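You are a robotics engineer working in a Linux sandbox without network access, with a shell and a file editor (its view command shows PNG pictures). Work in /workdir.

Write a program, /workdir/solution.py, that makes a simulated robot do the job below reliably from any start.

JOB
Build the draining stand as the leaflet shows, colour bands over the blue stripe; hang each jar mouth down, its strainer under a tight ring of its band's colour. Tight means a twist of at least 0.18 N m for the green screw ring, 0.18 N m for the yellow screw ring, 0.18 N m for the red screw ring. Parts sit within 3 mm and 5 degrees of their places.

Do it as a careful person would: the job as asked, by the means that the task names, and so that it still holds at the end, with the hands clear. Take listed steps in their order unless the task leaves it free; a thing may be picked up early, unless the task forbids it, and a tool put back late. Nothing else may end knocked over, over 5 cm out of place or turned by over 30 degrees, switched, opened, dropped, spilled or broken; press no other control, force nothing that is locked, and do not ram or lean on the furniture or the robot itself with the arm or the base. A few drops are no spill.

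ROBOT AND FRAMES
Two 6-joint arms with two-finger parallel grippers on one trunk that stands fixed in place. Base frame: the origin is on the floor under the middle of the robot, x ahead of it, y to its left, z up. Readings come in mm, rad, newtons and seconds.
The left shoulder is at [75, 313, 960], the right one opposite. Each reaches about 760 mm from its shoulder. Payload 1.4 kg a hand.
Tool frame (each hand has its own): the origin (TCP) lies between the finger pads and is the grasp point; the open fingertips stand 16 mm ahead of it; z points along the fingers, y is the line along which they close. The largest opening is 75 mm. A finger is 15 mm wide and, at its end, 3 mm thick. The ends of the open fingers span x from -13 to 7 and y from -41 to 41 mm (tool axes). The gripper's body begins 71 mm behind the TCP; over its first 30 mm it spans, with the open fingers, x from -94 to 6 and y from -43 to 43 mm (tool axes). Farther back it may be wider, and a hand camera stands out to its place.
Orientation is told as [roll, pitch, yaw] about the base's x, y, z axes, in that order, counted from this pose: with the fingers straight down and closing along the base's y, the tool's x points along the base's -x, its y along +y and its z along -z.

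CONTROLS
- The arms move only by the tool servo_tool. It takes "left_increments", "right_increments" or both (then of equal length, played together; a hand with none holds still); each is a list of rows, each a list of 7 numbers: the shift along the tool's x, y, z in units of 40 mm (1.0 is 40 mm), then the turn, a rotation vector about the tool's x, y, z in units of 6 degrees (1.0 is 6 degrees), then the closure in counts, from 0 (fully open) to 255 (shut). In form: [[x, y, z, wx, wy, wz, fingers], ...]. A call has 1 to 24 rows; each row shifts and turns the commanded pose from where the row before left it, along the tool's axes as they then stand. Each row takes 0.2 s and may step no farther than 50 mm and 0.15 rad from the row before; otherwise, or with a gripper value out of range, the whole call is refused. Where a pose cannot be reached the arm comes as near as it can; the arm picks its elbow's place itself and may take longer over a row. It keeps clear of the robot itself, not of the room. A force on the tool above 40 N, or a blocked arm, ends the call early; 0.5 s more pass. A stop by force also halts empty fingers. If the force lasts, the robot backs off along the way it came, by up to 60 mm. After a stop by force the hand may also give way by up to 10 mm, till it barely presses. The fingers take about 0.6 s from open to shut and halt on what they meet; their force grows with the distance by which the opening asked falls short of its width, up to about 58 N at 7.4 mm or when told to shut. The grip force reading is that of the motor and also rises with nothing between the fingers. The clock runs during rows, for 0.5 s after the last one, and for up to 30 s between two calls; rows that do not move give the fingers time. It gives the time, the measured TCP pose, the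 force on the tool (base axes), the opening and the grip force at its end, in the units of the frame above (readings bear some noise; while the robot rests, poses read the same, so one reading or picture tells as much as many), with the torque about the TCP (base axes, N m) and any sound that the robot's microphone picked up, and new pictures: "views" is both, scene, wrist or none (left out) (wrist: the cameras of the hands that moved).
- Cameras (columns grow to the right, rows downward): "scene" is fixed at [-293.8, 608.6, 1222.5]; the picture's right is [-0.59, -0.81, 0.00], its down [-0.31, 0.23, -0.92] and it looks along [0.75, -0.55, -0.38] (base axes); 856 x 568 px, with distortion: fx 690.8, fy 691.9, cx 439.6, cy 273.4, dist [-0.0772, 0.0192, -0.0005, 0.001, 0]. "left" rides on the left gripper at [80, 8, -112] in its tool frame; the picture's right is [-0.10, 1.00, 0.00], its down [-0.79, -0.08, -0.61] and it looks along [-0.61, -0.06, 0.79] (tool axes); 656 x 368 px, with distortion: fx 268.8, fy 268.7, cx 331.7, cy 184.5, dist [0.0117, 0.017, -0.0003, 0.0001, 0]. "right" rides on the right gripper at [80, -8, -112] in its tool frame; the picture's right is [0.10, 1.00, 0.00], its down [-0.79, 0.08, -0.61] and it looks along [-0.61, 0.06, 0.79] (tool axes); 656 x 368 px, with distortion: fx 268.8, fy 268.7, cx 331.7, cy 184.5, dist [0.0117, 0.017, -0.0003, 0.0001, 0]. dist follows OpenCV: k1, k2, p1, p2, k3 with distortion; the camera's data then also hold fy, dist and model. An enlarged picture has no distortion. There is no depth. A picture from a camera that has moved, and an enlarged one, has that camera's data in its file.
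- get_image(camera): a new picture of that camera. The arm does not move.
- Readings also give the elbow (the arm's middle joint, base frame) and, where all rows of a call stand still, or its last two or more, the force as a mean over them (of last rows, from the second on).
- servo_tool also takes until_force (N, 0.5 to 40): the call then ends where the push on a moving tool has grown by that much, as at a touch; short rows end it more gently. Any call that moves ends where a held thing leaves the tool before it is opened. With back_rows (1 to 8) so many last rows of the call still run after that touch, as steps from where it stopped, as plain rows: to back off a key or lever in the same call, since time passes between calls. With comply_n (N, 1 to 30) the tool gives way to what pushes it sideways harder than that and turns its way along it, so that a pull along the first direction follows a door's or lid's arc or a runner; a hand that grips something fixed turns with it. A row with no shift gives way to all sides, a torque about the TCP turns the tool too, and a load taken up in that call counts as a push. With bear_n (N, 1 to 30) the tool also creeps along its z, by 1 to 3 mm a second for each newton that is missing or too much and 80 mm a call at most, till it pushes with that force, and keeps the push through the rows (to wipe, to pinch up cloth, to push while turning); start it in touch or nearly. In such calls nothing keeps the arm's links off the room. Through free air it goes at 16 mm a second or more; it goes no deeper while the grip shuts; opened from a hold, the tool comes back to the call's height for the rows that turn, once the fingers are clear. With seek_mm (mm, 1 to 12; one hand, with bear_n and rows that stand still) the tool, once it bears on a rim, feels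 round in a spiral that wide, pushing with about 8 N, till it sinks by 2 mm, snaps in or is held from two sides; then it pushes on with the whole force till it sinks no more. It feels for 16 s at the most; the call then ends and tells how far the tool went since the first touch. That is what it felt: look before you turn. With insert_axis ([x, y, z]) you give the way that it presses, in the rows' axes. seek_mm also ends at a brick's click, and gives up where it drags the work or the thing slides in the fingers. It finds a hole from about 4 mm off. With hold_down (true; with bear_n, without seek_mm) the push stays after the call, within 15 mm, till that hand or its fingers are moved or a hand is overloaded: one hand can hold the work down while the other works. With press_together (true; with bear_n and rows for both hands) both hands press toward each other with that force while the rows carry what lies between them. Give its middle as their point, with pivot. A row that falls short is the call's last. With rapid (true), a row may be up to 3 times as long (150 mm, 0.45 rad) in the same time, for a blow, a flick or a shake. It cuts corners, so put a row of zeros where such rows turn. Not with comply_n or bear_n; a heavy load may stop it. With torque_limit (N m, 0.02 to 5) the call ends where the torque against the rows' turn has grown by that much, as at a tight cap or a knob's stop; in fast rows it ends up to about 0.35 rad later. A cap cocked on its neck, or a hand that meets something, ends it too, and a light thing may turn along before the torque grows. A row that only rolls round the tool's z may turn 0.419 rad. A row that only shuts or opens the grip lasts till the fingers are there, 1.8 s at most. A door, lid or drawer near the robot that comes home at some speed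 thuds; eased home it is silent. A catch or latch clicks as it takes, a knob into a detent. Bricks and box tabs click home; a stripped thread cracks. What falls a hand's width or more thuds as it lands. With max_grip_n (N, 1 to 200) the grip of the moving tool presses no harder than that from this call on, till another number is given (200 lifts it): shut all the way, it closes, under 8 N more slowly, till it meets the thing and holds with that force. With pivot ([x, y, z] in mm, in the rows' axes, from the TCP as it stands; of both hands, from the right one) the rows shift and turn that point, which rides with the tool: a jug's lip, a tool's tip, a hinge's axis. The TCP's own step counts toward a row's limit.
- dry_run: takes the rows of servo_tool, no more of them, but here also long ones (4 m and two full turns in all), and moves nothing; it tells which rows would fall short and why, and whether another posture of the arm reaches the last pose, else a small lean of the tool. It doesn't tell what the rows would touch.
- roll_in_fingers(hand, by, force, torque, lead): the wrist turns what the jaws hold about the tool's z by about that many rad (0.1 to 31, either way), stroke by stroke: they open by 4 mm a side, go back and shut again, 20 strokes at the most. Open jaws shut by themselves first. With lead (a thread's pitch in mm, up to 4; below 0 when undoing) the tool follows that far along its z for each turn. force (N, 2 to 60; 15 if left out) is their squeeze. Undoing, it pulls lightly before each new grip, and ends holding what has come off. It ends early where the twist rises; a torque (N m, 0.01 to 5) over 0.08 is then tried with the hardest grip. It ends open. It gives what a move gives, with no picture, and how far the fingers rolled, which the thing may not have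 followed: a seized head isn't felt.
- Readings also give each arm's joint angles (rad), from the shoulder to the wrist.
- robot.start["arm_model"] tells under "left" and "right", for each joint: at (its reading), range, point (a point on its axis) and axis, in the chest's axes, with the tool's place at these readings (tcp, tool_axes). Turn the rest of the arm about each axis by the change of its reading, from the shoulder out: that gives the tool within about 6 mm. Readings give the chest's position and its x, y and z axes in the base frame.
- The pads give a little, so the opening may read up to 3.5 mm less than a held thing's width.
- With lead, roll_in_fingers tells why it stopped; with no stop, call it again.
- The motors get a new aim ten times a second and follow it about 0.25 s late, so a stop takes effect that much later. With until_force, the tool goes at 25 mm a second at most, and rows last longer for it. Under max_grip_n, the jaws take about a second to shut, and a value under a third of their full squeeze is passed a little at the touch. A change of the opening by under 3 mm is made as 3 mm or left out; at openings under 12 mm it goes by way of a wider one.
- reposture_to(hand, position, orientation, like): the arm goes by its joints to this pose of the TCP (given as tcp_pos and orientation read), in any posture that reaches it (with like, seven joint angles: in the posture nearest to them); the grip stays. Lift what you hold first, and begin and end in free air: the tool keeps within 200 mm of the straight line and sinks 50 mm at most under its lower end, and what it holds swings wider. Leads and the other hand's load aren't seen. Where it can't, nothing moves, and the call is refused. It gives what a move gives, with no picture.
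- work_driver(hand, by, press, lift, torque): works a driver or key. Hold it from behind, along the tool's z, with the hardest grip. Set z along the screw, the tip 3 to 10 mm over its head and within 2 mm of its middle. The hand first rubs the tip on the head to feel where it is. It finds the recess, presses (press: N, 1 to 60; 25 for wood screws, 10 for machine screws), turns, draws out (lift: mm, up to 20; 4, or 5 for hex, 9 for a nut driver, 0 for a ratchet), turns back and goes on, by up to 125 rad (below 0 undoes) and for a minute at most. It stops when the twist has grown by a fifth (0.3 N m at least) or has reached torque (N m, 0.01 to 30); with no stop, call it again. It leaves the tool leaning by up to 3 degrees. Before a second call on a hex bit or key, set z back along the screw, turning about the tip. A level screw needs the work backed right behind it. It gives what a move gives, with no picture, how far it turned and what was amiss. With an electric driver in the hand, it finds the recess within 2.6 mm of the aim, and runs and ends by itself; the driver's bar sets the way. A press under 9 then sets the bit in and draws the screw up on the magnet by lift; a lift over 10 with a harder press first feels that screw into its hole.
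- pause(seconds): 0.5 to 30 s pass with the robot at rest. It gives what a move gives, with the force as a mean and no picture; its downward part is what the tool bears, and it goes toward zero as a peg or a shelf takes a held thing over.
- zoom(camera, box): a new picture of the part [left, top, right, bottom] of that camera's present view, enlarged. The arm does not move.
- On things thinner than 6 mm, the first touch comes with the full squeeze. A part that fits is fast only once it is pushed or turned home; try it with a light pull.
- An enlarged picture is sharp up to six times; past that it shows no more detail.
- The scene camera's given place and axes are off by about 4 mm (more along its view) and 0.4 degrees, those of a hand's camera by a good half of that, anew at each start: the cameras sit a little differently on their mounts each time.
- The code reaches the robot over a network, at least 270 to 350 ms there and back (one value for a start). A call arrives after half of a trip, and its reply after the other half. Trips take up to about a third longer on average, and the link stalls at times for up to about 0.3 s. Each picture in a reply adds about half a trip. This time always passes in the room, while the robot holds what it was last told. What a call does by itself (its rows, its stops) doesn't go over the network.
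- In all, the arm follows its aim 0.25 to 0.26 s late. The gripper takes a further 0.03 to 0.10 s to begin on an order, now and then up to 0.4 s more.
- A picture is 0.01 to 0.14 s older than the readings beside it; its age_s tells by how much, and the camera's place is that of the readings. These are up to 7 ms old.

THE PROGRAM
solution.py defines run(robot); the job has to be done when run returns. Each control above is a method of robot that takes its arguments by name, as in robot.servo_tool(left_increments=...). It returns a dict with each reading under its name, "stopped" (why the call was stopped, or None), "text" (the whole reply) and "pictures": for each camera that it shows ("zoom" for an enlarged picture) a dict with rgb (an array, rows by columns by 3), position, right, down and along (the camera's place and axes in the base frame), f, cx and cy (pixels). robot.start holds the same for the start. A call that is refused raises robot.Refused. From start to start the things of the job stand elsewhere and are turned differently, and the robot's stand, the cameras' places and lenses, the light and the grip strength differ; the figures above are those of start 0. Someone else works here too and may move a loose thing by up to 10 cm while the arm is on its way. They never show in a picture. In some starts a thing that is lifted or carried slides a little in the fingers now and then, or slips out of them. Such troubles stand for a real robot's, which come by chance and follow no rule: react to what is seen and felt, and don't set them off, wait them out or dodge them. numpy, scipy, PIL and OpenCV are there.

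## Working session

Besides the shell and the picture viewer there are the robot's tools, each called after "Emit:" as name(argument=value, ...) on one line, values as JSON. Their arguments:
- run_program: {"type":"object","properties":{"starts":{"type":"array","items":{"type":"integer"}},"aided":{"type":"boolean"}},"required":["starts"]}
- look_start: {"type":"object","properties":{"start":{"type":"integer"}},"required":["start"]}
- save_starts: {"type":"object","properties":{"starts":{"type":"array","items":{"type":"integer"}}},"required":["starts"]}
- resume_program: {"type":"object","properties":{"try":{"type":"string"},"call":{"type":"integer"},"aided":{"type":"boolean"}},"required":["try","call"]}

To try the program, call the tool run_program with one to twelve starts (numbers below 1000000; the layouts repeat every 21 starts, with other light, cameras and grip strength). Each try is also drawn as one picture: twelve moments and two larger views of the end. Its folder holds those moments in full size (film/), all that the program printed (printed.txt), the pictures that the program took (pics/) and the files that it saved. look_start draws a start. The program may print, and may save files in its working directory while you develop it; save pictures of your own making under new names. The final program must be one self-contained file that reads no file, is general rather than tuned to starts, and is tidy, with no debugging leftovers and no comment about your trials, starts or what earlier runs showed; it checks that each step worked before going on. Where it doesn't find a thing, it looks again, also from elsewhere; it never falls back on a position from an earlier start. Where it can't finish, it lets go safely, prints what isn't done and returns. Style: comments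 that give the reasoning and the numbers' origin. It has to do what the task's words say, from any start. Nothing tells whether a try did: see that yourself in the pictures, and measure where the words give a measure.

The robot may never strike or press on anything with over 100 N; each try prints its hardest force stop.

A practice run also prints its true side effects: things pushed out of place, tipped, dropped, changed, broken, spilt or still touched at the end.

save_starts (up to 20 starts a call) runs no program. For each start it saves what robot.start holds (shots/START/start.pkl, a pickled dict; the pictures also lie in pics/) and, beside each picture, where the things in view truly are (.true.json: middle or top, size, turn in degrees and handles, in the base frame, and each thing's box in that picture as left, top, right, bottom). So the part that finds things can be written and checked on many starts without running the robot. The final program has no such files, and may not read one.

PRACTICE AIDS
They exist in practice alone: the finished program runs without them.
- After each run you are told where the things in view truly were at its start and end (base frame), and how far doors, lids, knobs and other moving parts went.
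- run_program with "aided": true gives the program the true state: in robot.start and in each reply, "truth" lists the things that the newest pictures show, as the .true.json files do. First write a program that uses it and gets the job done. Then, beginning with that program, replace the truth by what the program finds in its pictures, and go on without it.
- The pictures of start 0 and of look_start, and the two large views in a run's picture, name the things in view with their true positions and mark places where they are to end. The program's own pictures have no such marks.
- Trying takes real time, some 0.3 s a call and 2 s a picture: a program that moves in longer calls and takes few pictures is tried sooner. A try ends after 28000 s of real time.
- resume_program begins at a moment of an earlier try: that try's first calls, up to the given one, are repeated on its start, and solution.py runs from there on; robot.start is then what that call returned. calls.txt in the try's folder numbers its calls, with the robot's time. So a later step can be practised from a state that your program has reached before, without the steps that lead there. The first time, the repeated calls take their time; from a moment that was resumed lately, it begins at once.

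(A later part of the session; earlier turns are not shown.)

View /workdir/view/a.png

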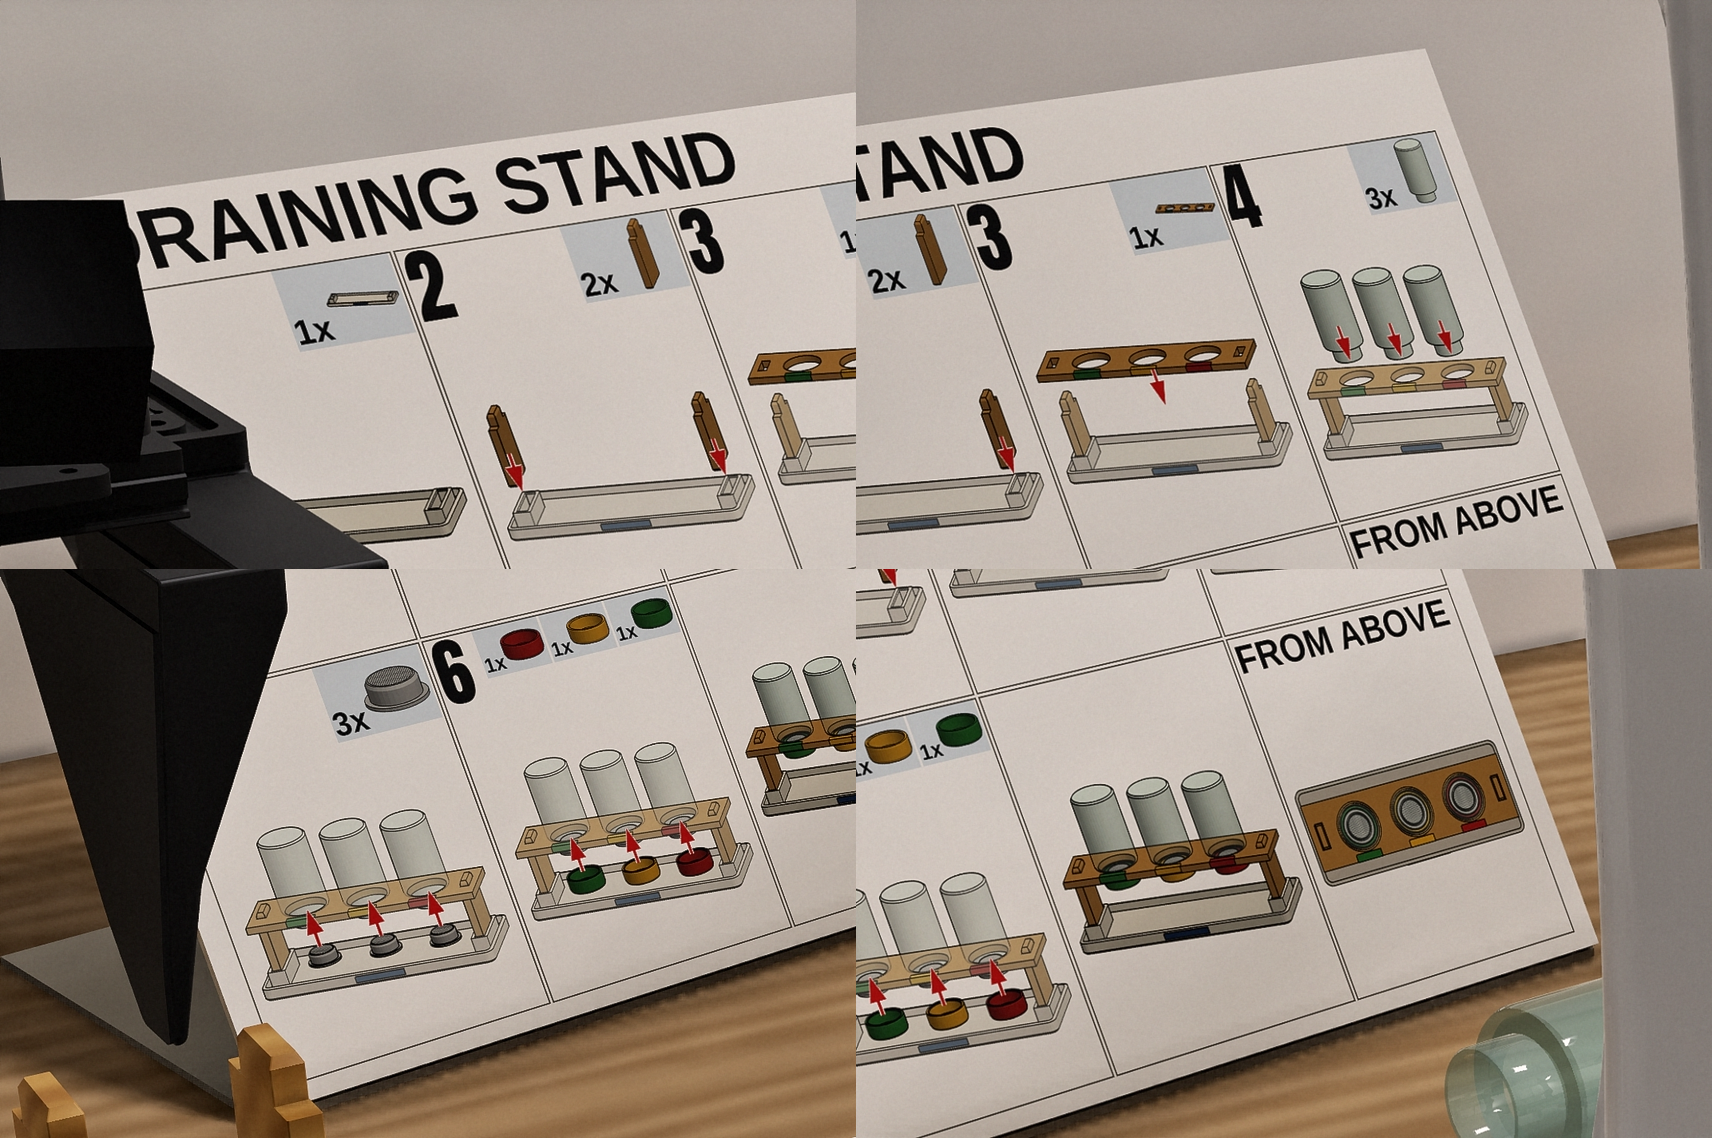

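View /workdir/view/b.png

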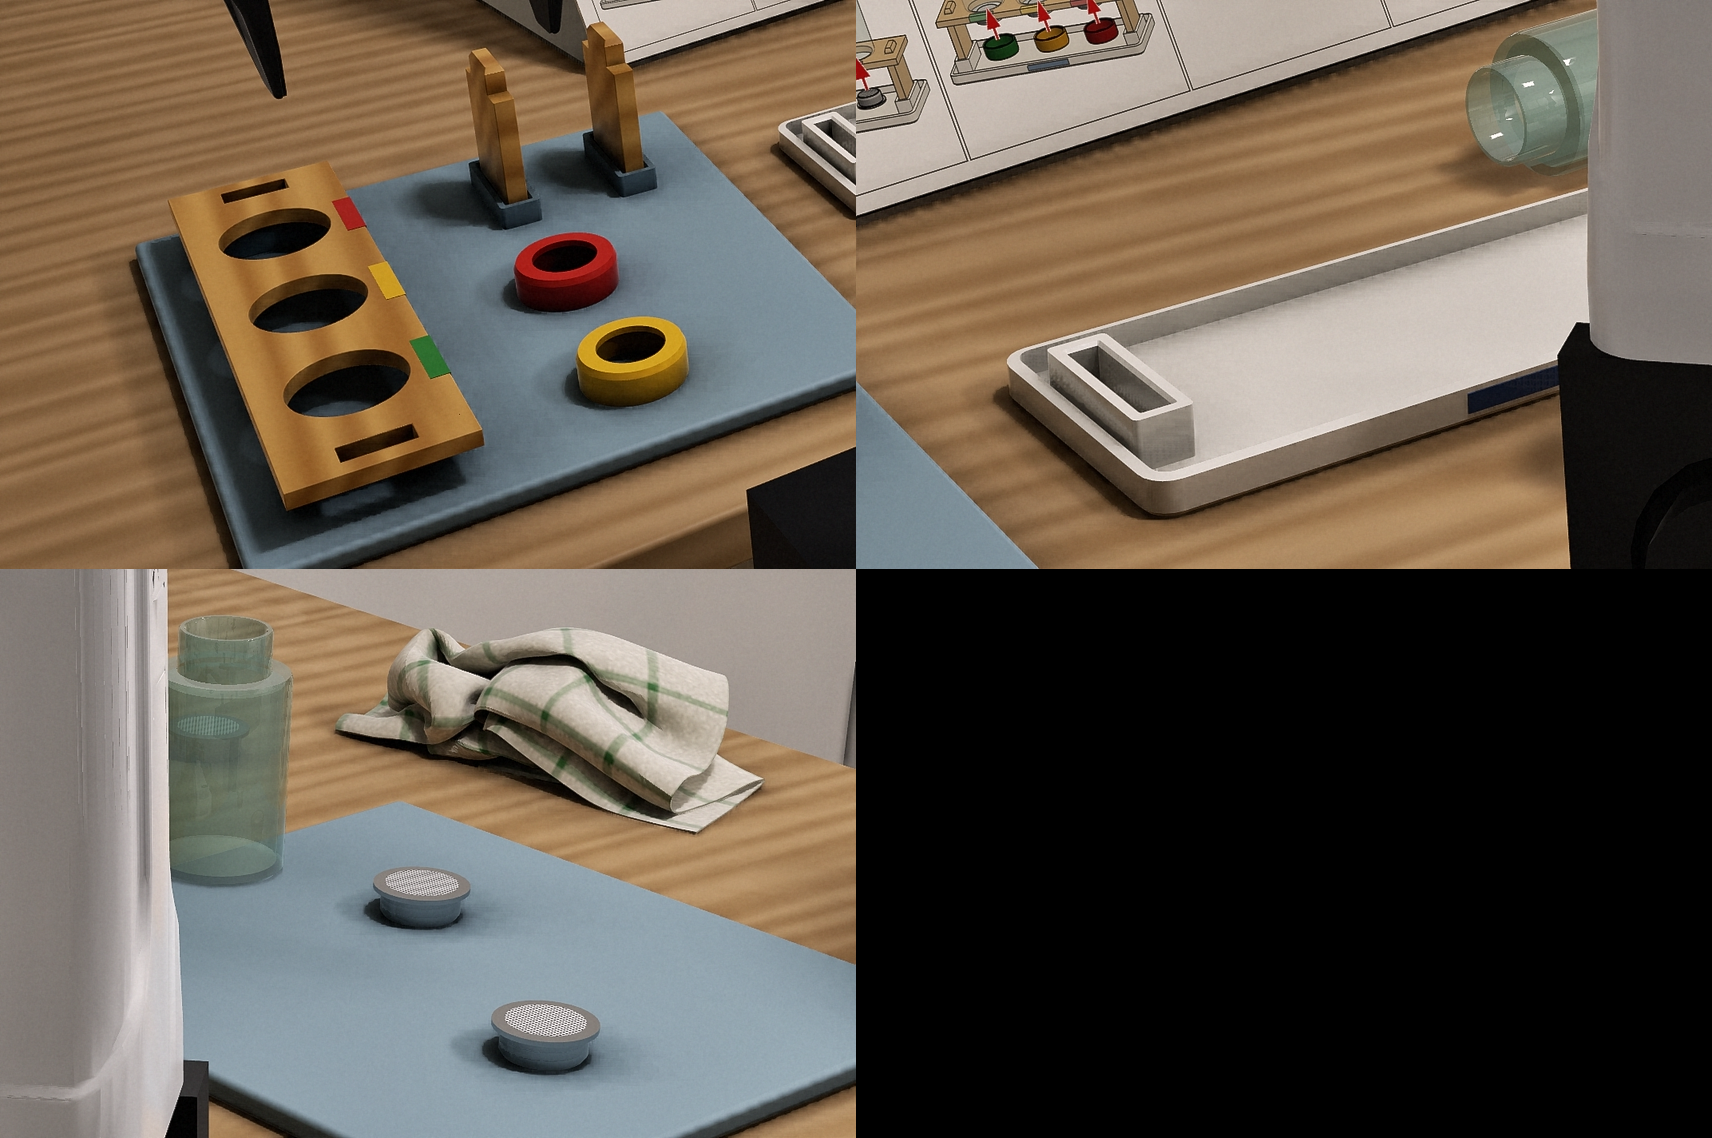

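```bash
cd /workdir; mkdir -p dev; cat > dev/boxpnp.py <<'EOF'
import json, numpy as np, cv2
from scipy.spatial.transform import Rotation as Ro
from scipy.optimize import least_squares
def corners(t):
    s=np.array(t['size'])/2
    c=np.array([[a,b,d] for a in(-1,1) for b in(-1,1) for d in(-1,1)])*s
    return Ro.from_euler('z',t['yaw'],degrees=True).apply(c)+t['centre']
def proj(P,pos,R,cam):
    X=(P-pos)@R
    x=X[:,0]/X[:,2]; y=X[:,1]/X[:,2]
    d=cam.get('dist',[0]*5); r2=x*x+y*y
    k=1+d[0]*r2+d[1]*r2*r2
    xd=x*k+2*d[2]*x*y+d[3]*(r2+2*x*x); yd=y*k+d[2]*(r2+2*y*y)+2*d[3]*x*y
    return np.c_[cam['f']*xd+cam['cx'],cam.get('fy',cam['f'])*yd+cam['cy']]
def fit(cam,things):
    R0=np.array([cam['right'],cam['down'],cam['along']]).T; p0=np.array(cam['position'])
    th=[t for t in things if 'box' in t and 'size' in t and t['tilt']==0]
    def res(x):
        R=Ro.from_rotvec(x[3:]).as_matrix()@R0
        o=[]
        for t in th:
            u=proj(corners(t),p0+x[:3],R,cam)
            o+=list(np.r_[u.min(0),u.max(0)]-t['box'])
        return np.array(o)
    r=least_squares(res,np.zeros(6),loss='soft_l1',x_scale=[1,1,1,.003,.003,.003])
    return r.x,res(r.x),len(th)
if __name__=='__main__':
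    import pickle
    np.set_printoptions(precision=1,suppress=True,linewidth=200)
    for s in range(21):
        st=pickle.load(open(f'shots/{s}/start.pkl','rb'))
        for c in('left','right','scene'):
            cam=json.load(open(f'shots/{s}/pics/000_{c}.json'))
            th=json.load(open(f'shots/{s}/pics/000_{c}.true.json'))['things']
            x,r,n=fit(cam,th)
            o=''
            if c!='scene':
                tcp=np.array(st[c+'_tcp_pos']); p0=np.array(cam['position'])
                d=Ro.from_rotvec(x[3:]).apply(tcp-p0)+p0+x[:3]-tcp
                o='tcp err %s  q %s'%(d,np.round(st[c+'_joint angles'],2).tolist())
            print(s,c,n,'dpos',x[:3],'drot',np.degrees(x[3:]),'rms %.2f'%np.sqrt(np.mean(r**2)),o, cam['f'] if c=='scene' else '')
EOF
python3 dev/boxpnp.py
```

```text
0 left 11 dpos [24.5 23.6 25.2] drot [-2.5  2.9  1.2] rms 40.51 tcp err [18.9 20.3 21.7]  q [-0.69, 0.06, 0.0, 1.66, 1.4, 1.58, -0.69] 
0 right 7 dpos [  50.  -156.6    6. ] drot [ 7.7  1.5 10.2] rms 38.76 tcp err [  43.5 -128.1    6.8]  q [-0.47, 0.09, 0.0, 1.62, 1.42, 1.58, -0.47] 
0 scene 13 dpos [-15.5  -2.9   0.3] drot [ 0.4 -0.5  0.7] rms 12.02  690.8
1 left 13 dpos [42.3 21.9 32.8] drot [-3.5  8.3  3.6] rms 27.46 tcp err [25.9 19.2 23.2]  q [0.5, 0.2, 0.0, 1.63, 1.31, 1.56, 0.5] 
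1 right 14 dpos [ 64.3 -34.6  34.8] drot [ 0.3 10.8  1.8] rms 44.09 tcp err [ 41.7 -31.9  21.8]  q [0.56, 0.32, 0.0, 1.43, 1.39, 1.56, 0.56] 
1 scene 14 dpos [-58.6   0.6  46.8] drot [-1.4 -1.2 -1.3] rms 5.66  730.2
2 left 12 dpos [63.8  8.3 49.6] drot [ 0.7 10.5 -5.2] rms 25.66 tcp err [41.2  3.5 36.7]  q [0.16, 0.07, 0.0, 1.75, 1.33, 1.58, 0.16] 
2 right 6 dpos [  92.3 -139.7  -33.6] drot [18.2  9.4  8.4] rms 30.29 tcp err [ 69.4 -93.4 -35.8]  q [-0.41, 0.45, 0.0, 1.4, 1.29, 1.58, -0.41] 
2 scene 14 dpos [-17.3 -14.4  12.3] drot [-0.1 -0.4 -0.5] rms 5.94  730.2
3 left 12 dpos [22.3 16.  27.5] drot [-2.4  5.  -1.4] rms 10.26 tcp err [11.9  9.3 21.6]  q [0.51, 0.23, 0.0, 1.56, 1.36, 1.56, 0.51] 
3 right 10 dpos [ 94.7 -29.4  60.1] drot [ 5.3 16.5 -0.6] rms 30.99 tcp err [ 60.  -18.8  43.5]  q [0.39, 0.4, 0.0, 1.46, 1.28, 1.57, 0.39] 
3 scene 11 dpos [-85.7 -18.7  38.5] drot [-0.8 -0.8 -1.1] rms 2.51  730.2
4 left 12 dpos [65.   4.8 45.2] drot [-0.4 10.5 -2.6] rms 26.92 tcp err [42.8  0.8 32.6]  q [0.0, 0.16, 0.0, 1.5, 1.48, 1.58, -0.0] 
4 right 13 dpos [ 43.3 -19.4  27.4] drot [2.8 8.1 1.2] rms 27.21 tcp err [ 26.6 -12.3  18. ]  q [0.85, 0.46, 0.0, 1.3, 1.39, 1.57, 0.84] 
4 scene 14 dpos [-31.7  -6.6   0.3] drot [ 1.1 -1.4  0.5] rms 15.35  730.2
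5 left 13 dpos [147.2  25.   72.9] drot [-3.7 21.8 -0.4] rms 19.00 tcp err [99.6 16.5 51.9]  q [0.2, 0.12, 0.0, 1.58, 1.44, 1.57, 0.2] 
5 right 5 dpos [  79.2 -159.    48.9] drot [12.  14.2  7.3] rms 27.25 tcp err [  47.3 -126.    37.5]  q [-0.43, 0.44, 0.0, 1.41, 1.28, 1.58, -0.43] 
5 scene 12 dpos [-14.2 -15.    1.8] drot [-0.1 -0.6  0.1] rms 13.42  730.2
6 left 11 dpos [15.2  7.2 12.3] drot [0.5 4.1 2. ] rms 15.35 tcp err [ 7.2 11.   6.8]  q [0.43, 0.09, 0.0, 1.57, 1.48, 1.57, 0.43] 
6 right 6 dpos [  8.7 -15.4  37.8] drot [ 1.   1.7 -1.7] rms 22.58 tcp err [  5.5 -15.7  35.6]  q [-0.39, 0.1, 0.0, 1.64, 1.39, 1.58, -0.39] 
6 scene 12 dpos [14.4 -9.5 22.1] drot [-0.4  1.   0.4] rms 2.60  599.0
7 left 12 dpos [ 48.2 -16.5  60.1] drot [-0.   8.3  3.2] rms 12.86 tcp err [ 31.5 -12.6  49.9]  q [0.52, 0.23, 0.0, 1.54, 1.37, 1.57, 0.52] 
7 right 12 dpos [  3.4 -20.7   4.9] drot [ 3.4  2.2 -2. ] rms 24.00 tcp err [ -0.6 -16.6   2.6]  q [0.75, 0.26, 0.0, 1.46, 1.42, 1.57, 0.75] 
7 scene 13 dpos [ -7.1 -21.2  25.9] drot [-0.3 -0.1 -0.3] rms 2.90  730.2
8 left 13 dpos [-4.4 -2.4 11.7] drot [1.3 2.3 0.1] rms 9.56 tcp err [-8.9  0.3  8.5]  q [0.42, 0.08, 0.0, 1.64, 1.42, 1.56, 0.42] 
8 right 10 dpos [ 43.4 -78.1  29.8] drot [4.7 5.9 4.8] rms 36.07 tcp err [ 30.5 -62.5  23.5]  q [-0.46, 0.1, 0.0, 1.58, 1.45, 1.59, -0.46] 
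8 scene 15 dpos [-8.2 -9.4  8.7] drot [-0.2 -0.2 -0.1] rms 4.30  730.2
9 left 12 dpos [-3.9 15.7 -6.7] drot [-0.9 -1.2  5.1] rms 39.85 tcp err [-1.2 21.3 -4.9]  q [-0.96, 0.04, 0.0, 1.64, 1.45, 1.57, -0.95] 
9 right 6 dpos [ 47.5 -77.9  37.8] drot [6.6 7.9 2.4] rms 16.01 tcp err [ 30.8 -61.5  29.7]  q [-0.22, 0.12, 0.0, 1.82, 1.2, 1.57, -0.22] 
9 scene 14 dpos [ 12.6 -16.8  17.9] drot [ 1.1  1.  -0.3] rms 2.80  527.4
10 left 13 dpos [22.3 15.7 29.5] drot [-1.   4.2 -1.1] rms 10.62 tcp err [13.6 12.2 24.1]  q [0.53, 0.26, 0.0, 1.4, 1.48, 1.57, 0.53] 
10 right 13 dpos [ 33.4 -13.   31.7] drot [ 5.   5.8 -5.5] rms 25.72 tcp err [ 22.5 -10.1  25. ]  q [0.56, 0.3, 0.0, 1.41, 1.43, 1.57, 0.55] 
10 scene 15 dpos [-15.6 -18.2   2.6] drot [-0.3 -0.5 -0.1] rms 14.29  730.2
11 left 13 dpos [78.2  4.  91.6] drot [-2.7 13.3 -0.6] rms 24.33 tcp err [50.  -2.4 77.2]  q [0.37, 0.37, 0.0, 1.5, 1.29, 1.57, 0.37] 
11 right 14 dpos [ 34.7 -29.2  25.2] drot [2.4 6.8 6.1] rms 30.67 tcp err [ 19.5 -16.6  17.2]  q [0.53, 0.27, 0.0, 1.64, 1.23, 1.57, 0.54] 
11 scene 14 dpos [-71.8  20.2  15.8] drot [-0.7 -0.5 -2.3] rms 5.11  730.2
12 left 10 dpos [54.9 18.2 43. ] drot [-2.4 12.2 -1.1] rms 13.87 tcp err [29.4 12.  29.2]  q [0.14, 0.06, 0.0, 1.89, 1.19, 1.57, 0.14] 
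12 right 5 dpos [  90.5 -215.  -196.4] drot [ 22.3 -10.7  16.6] rms 12.50 tcp err [  97.7 -152.5 -165.7]  q [-0.38, 0.1, 0.0, 1.66, 1.37, 1.58, -0.38] 
12 scene 12 dpos [ 51.1 -31.2  34.1] drot [0.8 2.1 0.4] rms 4.20  730.2
13 left 10 dpos [73.7 31.8 73.8] drot [-5.2 13.2 -4.1] rms 21.14 tcp err [45.3 16.2 59.7]  q [0.27, 0.22, 0.0, 1.7, 1.22, 1.58, 0.27] 
13 right 13 dpos [ 33.8 -24.9  31. ] drot [2.8 6.  2.1] rms 27.26 tcp err [ 21.3 -16.6  24.1]  q [0.56, 0.32, 0.0, 1.41, 1.42, 1.57, 0.56] 
13 scene 10 dpos [-83.6 -32.4  52. ] drot [-0.3  0.3 -0.6] rms 2.68  730.2
14 left 10 dpos [ 3.6 16.6  9.5] drot [-2.3 -0.6  1.2] rms 15.30 tcp err [ 5.  13.7 10.7]  q [0.55, 0.29, 0.0, 1.61, 1.25, 1.57, 0.55] 
14 right 13 dpos [ 5.2 -8.8  8.9] drot [ 1.9  1.1 -1.3] rms 26.26 tcp err [ 3.2 -6.8  7.7]  q [0.48, 0.18, 0.0, 1.57, 1.4, 1.57, 0.48] 
14 scene 13 dpos [-11.4 -17.9   6.5] drot [-0.1 -0.7 -0.4] rms 3.98  730.2
15 left 11 dpos [36.3 -5.4 45.6] drot [0.1 9.6 0.4] rms 13.21 tcp err [16.5 -4.7 33.7]  q [0.12, 0.24, 0.0, 1.68, 1.22, 1.58, 0.12] 
15 right 11 dpos [ 29.  -39.8  33.8] drot [0.2 6.1 2.2] rms 29.08 tcp err [ 16.3 -36.6  26.1]  q [0.83, 0.41, 0.0, 1.33, 1.4, 1.57, 0.82] 
15 scene 12 dpos [-39.8  -8.6  19.8] drot [-0.2 -0.1 -0.7] rms 4.04  730.2
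16 left 9 dpos [-23.7  37.4 119.9] drot [-4.9  5.6 -4. ] rms 37.66 tcp err [-36.   22.3 113.9]  q [0.18, 0.39, 0.0, 1.47, 1.28, 1.58, 0.18] 
16 right 12 dpos [  5.3 -36.   60.4] drot [1.3 4.4 4.4] rms 43.98 tcp err [ -4.3 -27.7  54.9]  q [0.52, 0.25, 0.0, 1.66, 1.23, 1.57, 0.52] 
16 scene 12 dpos [-20.4  -0.4   4.8] drot [-0.6 -0.4 -0.3] rms 14.90  730.2
17 left 12 dpos [93.9 38.5 77.9] drot [-4.1 16.1 -2.5] rms 22.38 tcp err [59.2 27.  61.2]  q [0.11, 0.18, 0.0, 1.75, 1.22, 1.58, 0.11] 
17 right 12 dpos [ -8.  -19.1   7.2] drot [ 3.8 -1.2  0.7] rms 11.99 tcp err [ -5.8 -10.7   9.4]  q [0.81, 0.38, 0.0, 1.5, 1.28, 1.57, 0.8] 
17 scene 14 dpos [-15.8  -8.1   6.7] drot [ 0.1 -0.  -0.6] rms 3.55  656.3
18 left 13 dpos [17.5 33.4 23.8] drot [-2.2  4.8 -1.4] rms 16.01 tcp err [ 7.6 27.2 17.9]  q [0.46, 0.13, 0.0, 1.64, 1.37, 1.57, 0.46] 
18 right 14 dpos [ 72.5 -47.4  36.9] drot [ 5.9 12.6 -0.7] rms 25.60 tcp err [ 46.5 -35.9  23.8]  q [0.52, 0.25, 0.0, 1.57, 1.32, 1.57, 0.52] 
18 scene 15 dpos [  6.2 -10.2   5.2] drot [-0.1  1.1  0.4] rms 5.06  675.7
19 left 9 dpos [138.2  66.3 116.2] drot [-4.  22.4 -1.1] rms 19.86 tcp err [89.5 56.5 94.8]  q [-0.79, 0.07, 0.0, 1.7, 1.36, 1.57, -0.79] 
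19 right 5 dpos [ 172.2 -109.2   10.2] drot [13.  21.7  5.9] rms 29.45 tcp err [123.9 -75.7  -6.5]  q [-0.41, 0.45, 0.0, 1.4, 1.28, 1.59, -0.41] 
19 scene 13 dpos [-35.1 -32.3  54.1] drot [-1.3 -0.7 -1.1] rms 6.44  730.2
20 left 12 dpos [108.1   0.6  85.8] drot [ 0.2 16.6 -3.3] rms 23.76 tcp err [72.  -2.5 67.8]  q [0.59, 0.36, 0.0, 1.44, 1.35, 1.57, 0.59] 
20 right 14 dpos [ 26.8 -41.8  27.9] drot [4.6 3.8 1.7] rms 32.60 tcp err [ 18.9 -30.4  24. ]  q [0.55, 0.28, 0.0, 1.44, 1.42, 1.57, 0.54] 
20 scene 14 dpos [-20.2 -13.1  36.6] drot [-1.   0.1 -0.3] rms 6.25  730.2
```

```bash
cd /workdir; cat > dev/kin.py <<'EOF'
import numpy as np
from scipy.spatial.transform import Rotation as Ro
def rot(v):
    v=np.asarray(v,float); a=np.sqrt(v@v)
    if a<1e-12: return np.eye(3)
    x,y,z=v/a; K=np.array([[0,-z,y],[z,0,-x],[-y,x,0]])
    return np.eye(3)+np.sin(a)*K+(1-np.cos(a))*K@K
def rotvec(R): return Ro.from_matrix(R).as_rotvec()
def frame(R=None,p=(0,0,0)):
    T=np.eye(4)
    if R is not None: T[:3,:3]=R
    T[:3,3]=p; return T
def inv(T): return frame(T[:3,:3].T,-T[:3,:3].T@T[:3,3])
DOWN=np.diag([-1.,1,-1])
def read_pose(r,h): return frame(Ro.from_euler('xyz',r[h+'_orientation']).as_matrix()@DOWN,r[h+'_tcp_pos'])
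J=[0,1,3,4,5,6]
class Kin:
    def __init__(s,start,h):
        m=start['arm_model'][h]; c=np.array(start['chest position']); A=np.array(start['chest axes']).T
        s.at=np.array(m['at'])[J]; s.rng=np.array(m['range'])[J]
        s.pt=np.array(m['point'])[J]@A.T+c; s.ax=np.array(m['axis'])[J]@A.T
        s.ax/=np.linalg.norm(s.ax,axis=1)[:,None]
        s.T0=frame(Ro.from_matrix(A@np.array(m['tool_axes']).T).as_matrix(),A@m['tcp']+c)
    def chain(s,q):
        T=np.eye(4); P=[];A=[];Ts=[]
        for i in range(6):
            P.append(T[:3,:3]@s.pt[i]+T[:3,3]); A.append(T[:3,:3]@s.ax[i])
            R=rot(s.ax[i]*(q[i]-s.at[i])); T=T@frame(R,s.pt[i]-R@s.pt[i]); Ts.append(T)
        return T@s.T0,np.array(P),np.array(A),Ts
    def fk(s,q): return s.chain(q)[0]
    def ik(s,T,q,n=40):
        q=np.array(q,float)
        for _ in range(n):
            F,P,A,_=s.chain(q)
            e=np.r_[T[:3,3]-F[:3,3],200*rotvec(T[:3,:3]@F[:3,:3].T)]
            if e@e<1e-3: break
            Jm=np.vstack([np.cross(A,F[:3,3]-P).T,200*A.T])
            d=np.linalg.solve(Jm.T@Jm+25*np.eye(6),Jm.T@e)
            q=np.clip(q+d*min(1,.4/np.abs(d).max()),s.rng[:,0],s.rng[:,1])
        return q,np.sqrt(e@e)
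def tool(p,az=0,tilt=0,spin=0):
    """fingers point down, leaned by tilt toward azimuth az; spin about own z"""
    R=rot([0,0,np.radians(az)])@rot([0,-np.radians(tilt),0])@DOWN@rot([0,0,np.radians(spin)])
    return frame(R,p)
def rows_between(A,B,grip,step=30,turn=.12,nmin=1):
    d=B[:3,3]-A[:3,3]; w=rotvec(A[:3,:3].T@B[:3,:3])
    n=max(nmin,int(np.ceil(np.linalg.norm(d)/step)),int(np.ceil(np.linalg.norm(w)/turn)))
    return [[*((A[:3,:3]@rot(w*i/n)).T@d/n/40),*(np.degrees(w)/n/6),grip] for i in range(n)]
EOF
cat > solution.py <<'EOF'
import sys, os, time, pickle
print(os.getcwd(), os.path.exists('/workdir/dev'), os.getuid())
EOF
cat dev/kin.py >> solution.py
cat >> solution.py <<'EOF'
np.set_printoptions(precision=2,suppress=True,linewidth=200)
def run(robot):
    r=robot.start; h='left'; K=Kin(r,h)
    cmd=read_pose(r,h)
    def rep(tag):
        T=read_pose(r,h); q=np.array(r[h+'_joint angles'])[J]; F=K.fk(q)
        print(tag,'t',r['time'],'read-cmd',T[:3,3]-cmd[:3,3],np.degrees(rotvec(T[:3,:3]@cmd[:3,:3].T)),'fk-read',F[:3,3]-T[:3,3],'F',r[h+'_ft_force'],r['stopped'],'dq',np.degrees(q-K.ik(cmd,q)[0]),'%.1f'%(time.time()-t0))
    t0=time.time()
    def go(T,**k):
        nonlocal r,cmd
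        rows=rows_between(cmd,T,0,**k)
        r=robot.servo_tool(left_increments=[[float(x) for x in a] for a in rows]); cmd=T; rep('go')
    def still(n=2):
        nonlocal r
        r=robot.servo_tool(left_increments=[[0]*7]*n); rep('still')
    go(tool([350,400,950])); still(); still(); 
    r=robot.pause(seconds=3); rep('pause')
    go(tool([450,300,900])); still(); still()
    for i in range(6): go(tool([450+i+1,300,900]))
    for i in range(6): go(tool([456,300+i+1,900]))
    for i in range(6): go(tool([456,306,900-i-1]))
    for i in range(6): go(tool([456,306,894+i+1]))
    go(tool([600,200,900],-10,45)); still(); still()
    go(tool([400,200,900],-10,0)); still(); still()
    go(tool([400,200,900],-10,0,60)); still()
    go(tool([400,200,900],-10,0,0)); still()
    go(tool([400,200,880],-10,0,0),step=3); still()
    go(tool([400,200,900],-10,0,0),step=3); still()
    go(tool([400,220,900],-10,0,0),step=3); still()
    go(tool([400,200,900],-10,0,0),step=3); still()
    print(r['text'])
EOF
```

```text
(no output)
```

Emit:
run_program(starts=[0])

```text
start 0: the program ran to its end; ended at 72 s after 49 calls; force stops 0; side effects: none; picture: runs/004_start0/film.png
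truly, at the start (base frame, mm): drip dish middle [540.0, 90.0, 746.0], turned -90.0 degrees; holed bar middle [513.0, 490.0, 765.0], turned -2.0 degrees; stand leg middle [599.0, 377.0, 785.0], turned -92.0 degrees; stand leg middle [597.0, 317.0, 785.0], turned -92.0 degrees; sprouting jar middle [425.0, 72.0, 786.0], turned -129.0 degrees; mesh strainer middle [556.0, -284.0, 751.0], turned -175.0 degrees; sprouting jar middle [646.0, -256.0, 796.0], turned 46.0 degrees; mesh strainer middle [780.0, -371.0, 741.0], turned 47.0 degrees; sprouting jar middle [644.0, -43.0, 762.0], turned 4.0 degrees; mesh strainer middle [430.0, -221.0, 751.0], turned -97.0 degrees; green screw ring middle [341.0, 226.0, 743.0], turned -156.0 degrees; yellow screw ring middle [409.0, 383.0, 753.0], turned -92.0 degrees; red screw ring middle [499.0, 380.0, 753.0], turned -92.0 degrees; draining stand parts board middle [510.0, 410.0, 748.0], turned -92.0 degrees; draining stand parts board middle [508.0, -247.0, 740.0], turned -88.0 degrees
truly, at the end (base frame, mm): drip dish middle [540.0, 90.0, 746.0], turned -90.0 degrees; holed bar middle [513.0, 490.0, 765.0], turned -2.0 degrees; stand leg middle [599.0, 377.0, 785.0], turned -92.0 degrees; stand leg middle [597.0, 317.0, 785.0], turned -92.0 degrees; sprouting jar middle [425.0, 72.0, 786.0], turned -129.0 degrees; mesh strainer middle [556.0, -284.0, 751.0], turned -175.0 degrees; sprouting jar middle [646.0, -256.0, 796.0], turned 46.0 degrees; mesh strainer middle [780.0, -371.0, 741.0], turned 47.0 degrees; sprouting jar middle [644.0, -43.0, 762.0], turned 4.0 degrees; mesh strainer middle [430.0, -221.0, 751.0], turned -97.0 degrees; green screw ring middle [341.0, 226.0, 743.0], turned -156.0 degrees; yellow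 screw ring middle [409.0, 383.0, 753.0], turned -92.0 degrees; red screw ring middle [499.0, 380.0, 753.0], turned -92.0 degrees; draining stand parts board middle [510.0, 410.0, 748.0], turned -92.0 degrees; draining stand parts board middle [508.0, -247.0, 740.0], turned -88.0 degrees
0.2 -2. ] [0.28 0.41 0.33] fk-read [ 0.04 -0.02 -0.01] F [1.5, 0.2, -0.3] None dq [ 0.02  0.66 -0.42  0.36  0.13  0.18] 52.8
go t 56.3 read-cmd [-0.9 -0.4  0.7] [-0.16 -0.26 -0.43] fk-read [-0.08 -0.32  0.37] F [3.0, -0.5, 0.2] None dq [ 0.14 -0.46  0.4  -0.2  -0.1  -0.28] 55.8
still t 57.6 read-cmd [-0.9 -0.2  0.3] [-0.04 -0.23 -0.2 ] fk-read [-0.08 -0.36  0.43] F [-0.2, 0.1, 0.7] None dq [ 0.14 -0.4   0.4  -0.2   0.01 -0.06] 57.0
go t 59.9 read-cmd [-0.3 -0.2  2.4] [-0.2  -0.49 -0.08] fk-read [-0.31 -0.51  0.12] F [-0.4, -0.8, 0.2] None dq [ 0.14 -0.64  0.32 -0.11  0.01  0.  ] 58.9
still t 61.2 read-cmd [-0.3 -0.3  2.4] [-0.2  -0.49 -0.08] fk-read [-0.31 -0.41  0.12] F [-1.1, -0.6, 0.8] None dq [ 0.14 -0.64  0.32 -0.11  0.01  0.  ] 60.9
go t 63.4 read-cmd [-1.4 -0.1 -2.2] [0.03 0.17 0.03] fk-read [0.39 0.24 0.31] F [0.1, 0.4, -0.8] None dq [ 0.03  0.    0.46 -0.32  0.01  0.  ] 63.2
still t 64.7 read-cmd [-1.3 -0.1 -2.3] [0.03 0.17 0.03] fk-read [0.75 0.11 0.32] F [0.0, 0.0, -0.2] None dq [ 0.03  0.    0.46 -0.43  0.01  0.  ] 64.4
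go t 67.0 read-cmd [ 0.6 -2.  -1. ] [0.03 0.17 0.15] fk-read [ 0.19 -0.03 -0.29] F [0.7, -0.4, -0.4] None dq [ 0.26  0.53 -0.46  0.14  0.01  0.34] 66.7
still t 68.3 read-cmd [ 0.6 -2.  -1. ] [0.03 0.17 0.15] fk-read [ 0.19 -0.03 -0.29] F [0.3, -0.4, -0.3] None dq [ 0.26  0.53 -0.46  0.14  0.01  0.34] 68.7
go t 70.6 read-cmd [-1.   1.1  0.6] [-0.04 -0.23 -0.03] fk-read [0.31 0.18 0.26] F [-0.1, 0.9, 0.3] None dq [-0.14 -0.46  0.46 -0.2   0.01 -0.17] 70.6
still t 71.9 read-cmd [-0.9  1.1  0.5] [-0.04 -0.23 -0.03] fk-read [0.21 0.18 0.36] F [0.1, 0.3, -0.2] None dq [-0.14 -0.46  0.46 -0.2   0.01 -0.17] 71.8
time: 71.9
left_tcp_pos: [399.1, 201.1, 900.5]
left_orientation: [0.0, -0.004, -0.175]
left_ft_force: [0.1, 0.3, -0.2]
left_mean force: [-0.65, 0.19, -0.4]
left_torque: [0.02, 0.02, -0.01]
left_grip_width: 74.9
left_gripper_force: 0.1
left_joint angles: [0.271, 0.51, 0.0, 1.497, 1.131, 1.571, 0.096]
left_elbow: [202.9, 259.7, 1190.1]
right_tcp_pos: [280.3, -436.9, 1006.3]
right_orientation: [-0.014, -0.002, -0.004]
right_ft_force: [0.4, 0.7, 0.5]
right_mean force: [-0.06, 0.19, -0.12]
right_torque: [0.01, -0.01, 0.0]
right_grip_width: 74.9
right_gripper_force: 0.2
right_joint angles: [-0.471, 0.094, 0.0, 1.623, 1.417, 1.583, -0.469]
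right_elbow: [100.0, -320.1, 1223.0]
left joints allow a turn about the tool's z of: [2.269, -1.92]
chest position: [0.0, -0.1, 960.0]
chest axes: [[1.0, 0.0, 0.0], [0.0, 1.0, 0.0], [0.0, 0.0, 1.0]]
```

```bash
cd /workdir; head -52 runs/004_start0/printed.txt
```

```text
/workdir/runs/004_start0 True 1000
go t 1.9 read-cmd [-1.3  0.6  0.3] [ 0.4   0.11 -0.  ] fk-read [-0.17 -0.22  0.12] F [-1.5, -0.4, -1.7] None dq [ 0.07 -0.27  0.28  0.02  0.41  0.07] 1.3
still t 3.2 read-cmd [-1.4  0.6  0.4] [ 0.29  0.11 -0.  ] fk-read [-0.07 -0.18  0.02] F [-0.5, -0.4, -0.4] None dq [ 0.07 -0.27  0.28  0.02  0.41  0.01] 2.3
still t 4.5 read-cmd [-1.4  0.6  0.4] [ 0.29  0.11 -0.  ] fk-read [-0.07 -0.18  0.02] F [-2.1, -0.9, 0.0] None dq [ 0.07 -0.27  0.28  0.02  0.41  0.01] 3.5
pause t 8.4 read-cmd [-1.3  0.6  0.4] [ 0.29  0.11 -0.  ] fk-read [-0.17 -0.18  0.02] F [-0.7, -0.1, -0.4] None dq [ 0.07 -0.27  0.28  0.02  0.41  0.01] 6.7
go t 10.4 read-cmd [-1.2 -0.2  0.8] [ 0.23 -0.52 -0.11] fk-read [-0.11 -0.23  0.39] F [-4.4, -0.1, -0.8] None dq [ 0.13 -0.89  1.11 -0.71  0.18  0.13] 9.2
still t 11.7 read-cmd [-1.1  0.   1. ] [ 0.23 -0.63 -0.11] fk-read [-0.21 -0.35  0.19] F [-1.7, 0.4, 0.2] None dq [ 0.13 -0.89  1.11 -0.71  0.18  0.01] 10.4
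still t 12.9 read-cmd [-1.  0.  1.] [ 0.23 -0.63 -0.11] fk-read [-0.31 -0.35  0.19] F [-1.5, -0.5, -0.8] None dq [ 0.13 -0.89  1.11 -0.71  0.18  0.01] 11.4
go t 14.1 read-cmd [-0.9 -0.3  1.1] [ 0.23 -0.52 -0.11] fk-read [-0.34 -0.05 -0.2 ] F [-2.4, 0.0, 0.6] None dq [ 0.13 -0.74  0.95 -0.58  0.18  0.01] 12.3
go t 15.2 read-cmd [-0.7 -0.3  0.9] [ 0.23 -0.4  -0.11] fk-read [ 0.38 -0.05  0.57] F [-1.0, -0.2, -0.1] None dq [ 0.13 -0.71  0.74 -0.58  0.18  0.01] 14.1
go t 16.2 read-cmd [-0.4 -0.3  1. ] [ 0.23 -0.52 -0.11] fk-read [-0.31 -0.14  0.24] F [-1.9, 0.0, -0.2] None dq [ 0.13 -0.68  0.77 -0.52  0.18  0.13] 14.9
go t 17.3 read-cmd [-0.7 -0.2  1.2] [ 0.23 -0.52  0.  ] fk-read [-0.16 -0.16 -0.37] F [-1.6, -1.4, -0.4] None dq [ 0.13 -0.71  0.91 -0.63  0.18  0.01] 15.9
go t 18.5 read-cmd [-0.3  1.3  1.3] [ 0.23 -0.52  0.12] fk-read [-0.12 -0.08  0.43] F [0.3, -0.6, -0.1] None dq [-0.1  -0.68  0.66 -0.46  0.18  0.01] 16.9
go t 19.6 read-cmd [0.1 0.3 0.5] [ 0.23 -0.4   0.  ] fk-read [ 0.09  0.13 -0.23] F [-1.3, 0.0, -0.9] None dq [ 0.01 -0.43  0.59 -0.58  0.18  0.01] 17.9
go t 20.7 read-cmd [0.1 0.2 0.5] [ 0.23 -0.4   0.12] fk-read [ 0.09  0.02 -0.23] F [-1.5, -0.2, -0.8] None dq [ 0.03 -0.43  0.59 -0.58  0.18  0.14] 19.6
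go t 21.7 read-cmd [ 0.1 -0.6  0.5] [ 0.23 -0.4   0.12] fk-read [ 0.09 -0.18 -0.23] F [-1.7, 0.0, -0.6] None dq [ 0.16 -0.43  0.59 -0.58  0.19  0.27] 20.5
go t 22.8 read-cmd [ 0.3 -0.8  1.6] [ 0.23 -0.52  0.  ] fk-read [-0.17 -0.49  0.22] F [2.9, 0.0, 1.0] None dq [ 0.23 -0.55  0.42 -0.35  0.19  0.29] 21.5
go t 23.9 read-cmd [ 0.2 -2.   1.4] [ 0.23 -0.4   0.  ] fk-read [-0.18 -0.29 -0.33] F [-0.7, -0.5, -0.1] None dq [ 0.36 -0.44  0.42 -0.35  0.19  0.42] 22.4
go t 25.1 read-cmd [ 0.1 -1.7  1.3] [ 0.23 -0.4   0.12] fk-read [-0.09 -0.67 -0.23] F [-1.2, -0.3, 0.5] None dq [ 0.38 -0.44  0.42 -0.36  0.19  0.38] 23.3
go t 26.2 read-cmd [ 0.1 -1.7  1.4] [ 0.23 -0.4   0.12] fk-read [-0.1   0.09 -0.33] F [-1.7, 0.4, -0.2] None dq [ 0.28 -0.44  0.43 -0.36  0.19  0.28] 25.1
go t 27.3 read-cmd [ 0.1 -1.7  2.2] [ 0.23 -0.4   0.12] fk-read [-0.1   0.09 -0.13] F [-0.6, 0.4, 0.9] None dq [ 0.28 -0.47  0.24 -0.15  0.19  0.28] 26.0
go t 28.4 read-cmd [ 0.3 -1.7  3.1] [ 0.23 -0.52  0.12] fk-read [ 0.18  0.1  -0.12] F [-0.3, -0.8, 0.3] None dq [ 0.28 -0.49  0.06 -0.05  0.19  0.28] 26.9
go t 29.6 read-cmd [ 0.8 -1.3  3.1] [ 0.23 -0.52  0.12] fk-read [ 0.04 -0.3   0.05] F [-0.2, -0.3, 0.3] None dq [ 0.28 -0.4  -0.13  0.04  0.19  0.28] 27.8
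go t 30.7 read-cmd [ 0.3 -1.7  3.6] [ 0.23 -0.4   0.  ] fk-read [-0.01  0.01 -0.12] F [-0.4, 0.4, 0.9] None dq [ 0.28 -0.43 -0.14  0.2   0.19  0.39] 28.7
go t 31.9 read-cmd [-0.4 -1.9  2.5] [ 0.17 -0.29 -0.11] fk-read [-0.01 -0.5  -0.2 ] F [0.1, -0.2, 1.1] None dq [ 0.39 -0.46  0.19  0.01  0.18  0.28] 30.6
go t 33.0 read-cmd [-0.4 -1.3  2. ] [ 0.17 -0.29  0.  ] fk-read [0.08 0.08 0.01] F [0.7, -0.4, 0.0] None dq [ 0.22 -0.49  0.3  -0.13  0.18  0.28] 31.8
go t 34.2 read-cmd [-0.8 -1.   0.9] [ 0.23 -0.23  0.12] fk-read [ 0.   -0.22  0.19] F [0.7, 0.0, -0.8] None dq [ 0.22 -0.46  0.48 -0.22  0.18  0.28] 32.7
go t 35.3 read-cmd [-0.6 -1.1 -0.2] [ 0.23 -0.29  0.  ] fk-read [-0.2  -0.12  0.29] F [-0.5, -0.3, -0.2] None dq [ 0.22 -0.43  0.66 -0.43  0.18  0.28] 33.6
go t 36.4 read-cmd [ 0.1 -1.2  0.5] [ 0.23 -0.29  0.  ] fk-read [-0.05 -0.41 -0.16] F [-1.7, -0.8, -1.1] None dq [ 0.28 -0.35  0.45 -0.41  0.19  0.28] 34.6
go t 37.5 read-cmd [ 0.  -1.1 -0.4] [ 0.23 -0.29  0.  ] fk-read [-0.13 -0.11  0.16] F [-1.9, 0.0, -0.9] None dq [ 0.22 -0.38  0.63 -0.57  0.18  0.28] 36.3
go t 38.6 read-cmd [-0.4 -1.  -0.6] [ 0.23 -0.23  0.  ] fk-read [ 0.11 -0.22  0.16] F [-0.9, -1.1, 0.0] None dq [ 0.22 -0.35  0.64 -0.55  0.18  0.28] 37.2
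go t 39.7 read-cmd [-0.2 -1.2 -0.5] [ 0.23 -0.23  0.  ] fk-read [-0.29 -0.41 -0.27] F [-2.4, -0.4, -0.7] None dq [ 0.28 -0.27  0.6  -0.47  0.18  0.28] 38.3
go t 42.0 read-cmd [2.4 1.9 6.6] [-0.36 -0.44 -0.08] fk-read [-0.14 -0.08 -0.31] F [-2.4, 0.4, -0.5] None dq [-0.37 -0.29 -0.76  0.58 -0.51 -0.12] 40.8
still t 43.3 read-cmd [2.3 2.  6.7] [-0.44 -0.42 -0.05] fk-read [ 0.   -0.53  0.65] F [-0.3, -0.5, 0.4] None dq [-0.37 -0.4  -0.76  0.58 -0.62 -0.12] 42.6
still t 44.6 read-cmd [2.2 2.  6.6] [-0.44 -0.42 -0.05] fk-read [ 0.1  -0.53  0.75] F [0.5, -0.4, 0.9] None dq [-0.37 -0.4  -0.76  0.58 -0.62 -0.12] 43.8
go t 47.0 read-cmd [ 1.5 -0.6 -1. ] [ 0.13 -0.26 -0.14] fk-read [ 0.08 -0.21  0.29] F [4.7, -0.6, 0.1] None dq [ 0.14  0.23 -0.22 -0.21  0.18  0.  ] 46.0
still t 48.3 read-cmd [ 1.4 -0.3 -1.3] [ 0.26 -0.16 -0.14] fk-read [ 0.15 -0.16 -0.09] F [1.5, -0.9, -0.3] None dq [ 0.14  0.34 -0.22 -0.21  0.3   0.  ] 47.4
still t 49.6 read-cmd [ 1.4 -0.3 -1.3] [ 0.26 -0.16 -0.14] fk-read [ 0.15 -0.16 -0.09] F [0.8, -0.4, 0.1] None dq [ 0.14  0.34 -0.22 -0.21  0.3   0.  ] 49.4
go t 52.3 read-cmd [ 0.   0.2 -1.9] [0.28 0.41 0.21] fk-read [ 0.06 -0.07  0.55] F [1.6, -0.2, 0.0] None dq [ 0.02  0.55 -0.42  0.36  0.13  0.18] 51.7
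still t 53.6 read-cmd [-0.1  0.2 -2. ] [0.28 0.41 0.33] fk-read [ 0.04 -0.02 -0.01] F [1.5, 0.2, -0.3] None dq [ 0.02  0.66 -0.42  0.36  0.13  0.18] 52.8
go t 56.3 read-cmd [-0.9 -0.4  0.7] [-0.16 -0.26 -0.43] fk-read [-0.08 -0.32  0.37] F [3.0, -0.5, 0.2] None dq [ 0.14 -0.46  0.4  -0.2  -0.1  -0.28] 55.8
still t 57.6 read-cmd [-0.9 -0.2  0.3] [-0.04 -0.23 -0.2 ] fk-read [-0.08 -0.36  0.43] F [-0.2, 0.1, 0.7] None dq [ 0.14 -0.4   0.4  -0.2   0.01 -0.06] 57.0
go t 59.9 read-cmd [-0.3 -0.2  2.4] [-0.2  -0.49 -0.08] fk-read [-0.31 -0.51  0.12] F [-0.4, -0.8, 0.2] None dq [ 0.14 -0.64  0.32 -0.11  0.01  0.  ] 58.9
still t 61.2 read-cmd [-0.3 -0.3  2.4] [-0.2  -0.49 -0.08] fk-read [-0.31 -0.41  0.12] F [-1.1, -0.6, 0.8] None dq [ 0.14 -0.64  0.32 -0.11  0.01  0.  ] 60.9
go t 63.4 read-cmd [-1.4 -0.1 -2.2] [0.03 0.17 0.03] fk-read [0.39 0.24 0.31] F [0.1, 0.4, -0.8] None dq [ 0.03  0.    0.46 -0.32  0.01  0.  ] 63.2
still t 64.7 read-cmd [-1.3 -0.1 -2.3] [0.03 0.17 0.03] fk-read [0.75 0.11 0.32] F [0.0, 0.0, -0.2] None dq [ 0.03  0.    0.46 -0.43  0.01  0.  ] 64.4
go t 67.0 read-cmd [ 0.6 -2.  -1. ] [0.03 0.17 0.15] fk-read [ 0.19 -0.03 -0.29] F [0.7, -0.4, -0.4] None dq [ 0.26  0.53 -0.46  0.14  0.01  0.34] 66.7
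still t 68.3 read-cmd [ 0.6 -2.  -1. ] [0.03 0.17 0.15] fk-read [ 0.19 -0.03 -0.29] F [0.3, -0.4, -0.3] None dq [ 0.26  0.53 -0.46  0.14  0.01  0.34] 68.7
go t 70.6 read-cmd [-1.   1.1  0.6] [-0.04 -0.23 -0.03] fk-read [0.31 0.18 0.26] F [-0.1, 0.9, 0.3] None dq [-0.14 -0.46  0.46 -0.2   0.01 -0.17] 70.6
still t 71.9 read-cmd [-0.9  1.1  0.5] [-0.04 -0.23 -0.03] fk-read [0.21 0.18 0.36] F [0.1, 0.3, -0.2] None dq [-0.14 -0.46  0.46 -0.2   0.01 -0.17] 71.8
time: 71.9
left_tcp_pos: [399.1, 201.1, 900.5]
```

```bash
cd /workdir; cat > solution.py <<'EOF'
import sys, os, time, pickle
sys.path.insert(0,'/workdir/dev')
from kin import *
np.set_printoptions(precision=2,suppress=True,linewidth=200)
def run(robot):
    r=robot.start; t0=time.time(); print('began',time.strftime('%H:%M:%S'))
    K={h:Kin(r,h) for h in('left','right')}
    cmd={h:read_pose(r,h) for h in K}
    q={h:np.array(r[h+'_joint angles'])[J] for h in K}
    log=[{k:v for k,v in r.items()}]
    rng=np.random.default_rng(1)
    def go(h,q1,views='wrist'):
        n=int(np.ceil(np.abs(q1-q[h]).max()/.07))+1
        rows=[]
        for i in range(1,n+1):
            T=K[h].fk(q[h]+(q1-q[h])*i/n)
            rows+=rows_between(cmd[h],T,0,step=45,turn=.14); cmd[h]=T
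        q[h]=q1
        rows+=[[0]*7]
        for i in range(0,len(rows),24):
            last=i+24>=len(rows)
            r=robot.servo_tool(**{h+'_increments':[[float(x) for x in a] for a in rows[i:i+24]]},views=views if last else 'none')
            if r['stopped']: print('STOP',r['stopped'])
        r['hand']=h; r['cmd']=cmd[h]; log.append(r)
        return r
    for h,sg in(('left',1),('right',-1)):
        q0=q[h].copy(); n=0
        while n<22:
            p=[rng.uniform(250,520),sg*rng.uniform(-50,480),rng.uniform(890,1020)]
            az=np.degrees(np.arctan2(p[1]-sg*300,p[0]-60))+rng.uniform(-40,40)
            T=tool(p,az,rng.uniform(-20,35),rng.uniform(-80,80))
            q1,e=K[h].ik(T,q[h])
            if e>.1 or (q1-K[h].rng[:,0]).min()<.08 or (K[h].rng[:,1]-q1).min()<.08: continue
            C=T@[80,0,-112,1]; d=T[:3,:3]@[-.35,0,.93]
            hit=C[:3]+d*(740-C[2])/d[2]
            if not(330<hit[0]<700 and -350<hit[1]<520) or C[2]<930: continue
            if min(K[h].fk(q[h]+(q1-q[h])*s)[2,3] for s in np.linspace(0,1,9))<885: continue
            go(h,q1); n+=1
        go(h,q0)
    pickle.dump(log,open('log.pkl','wb'))
    print('ended',time.strftime('%H:%M:%S'),time.time()-t0)
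EOF
```

```text
(no output)
```

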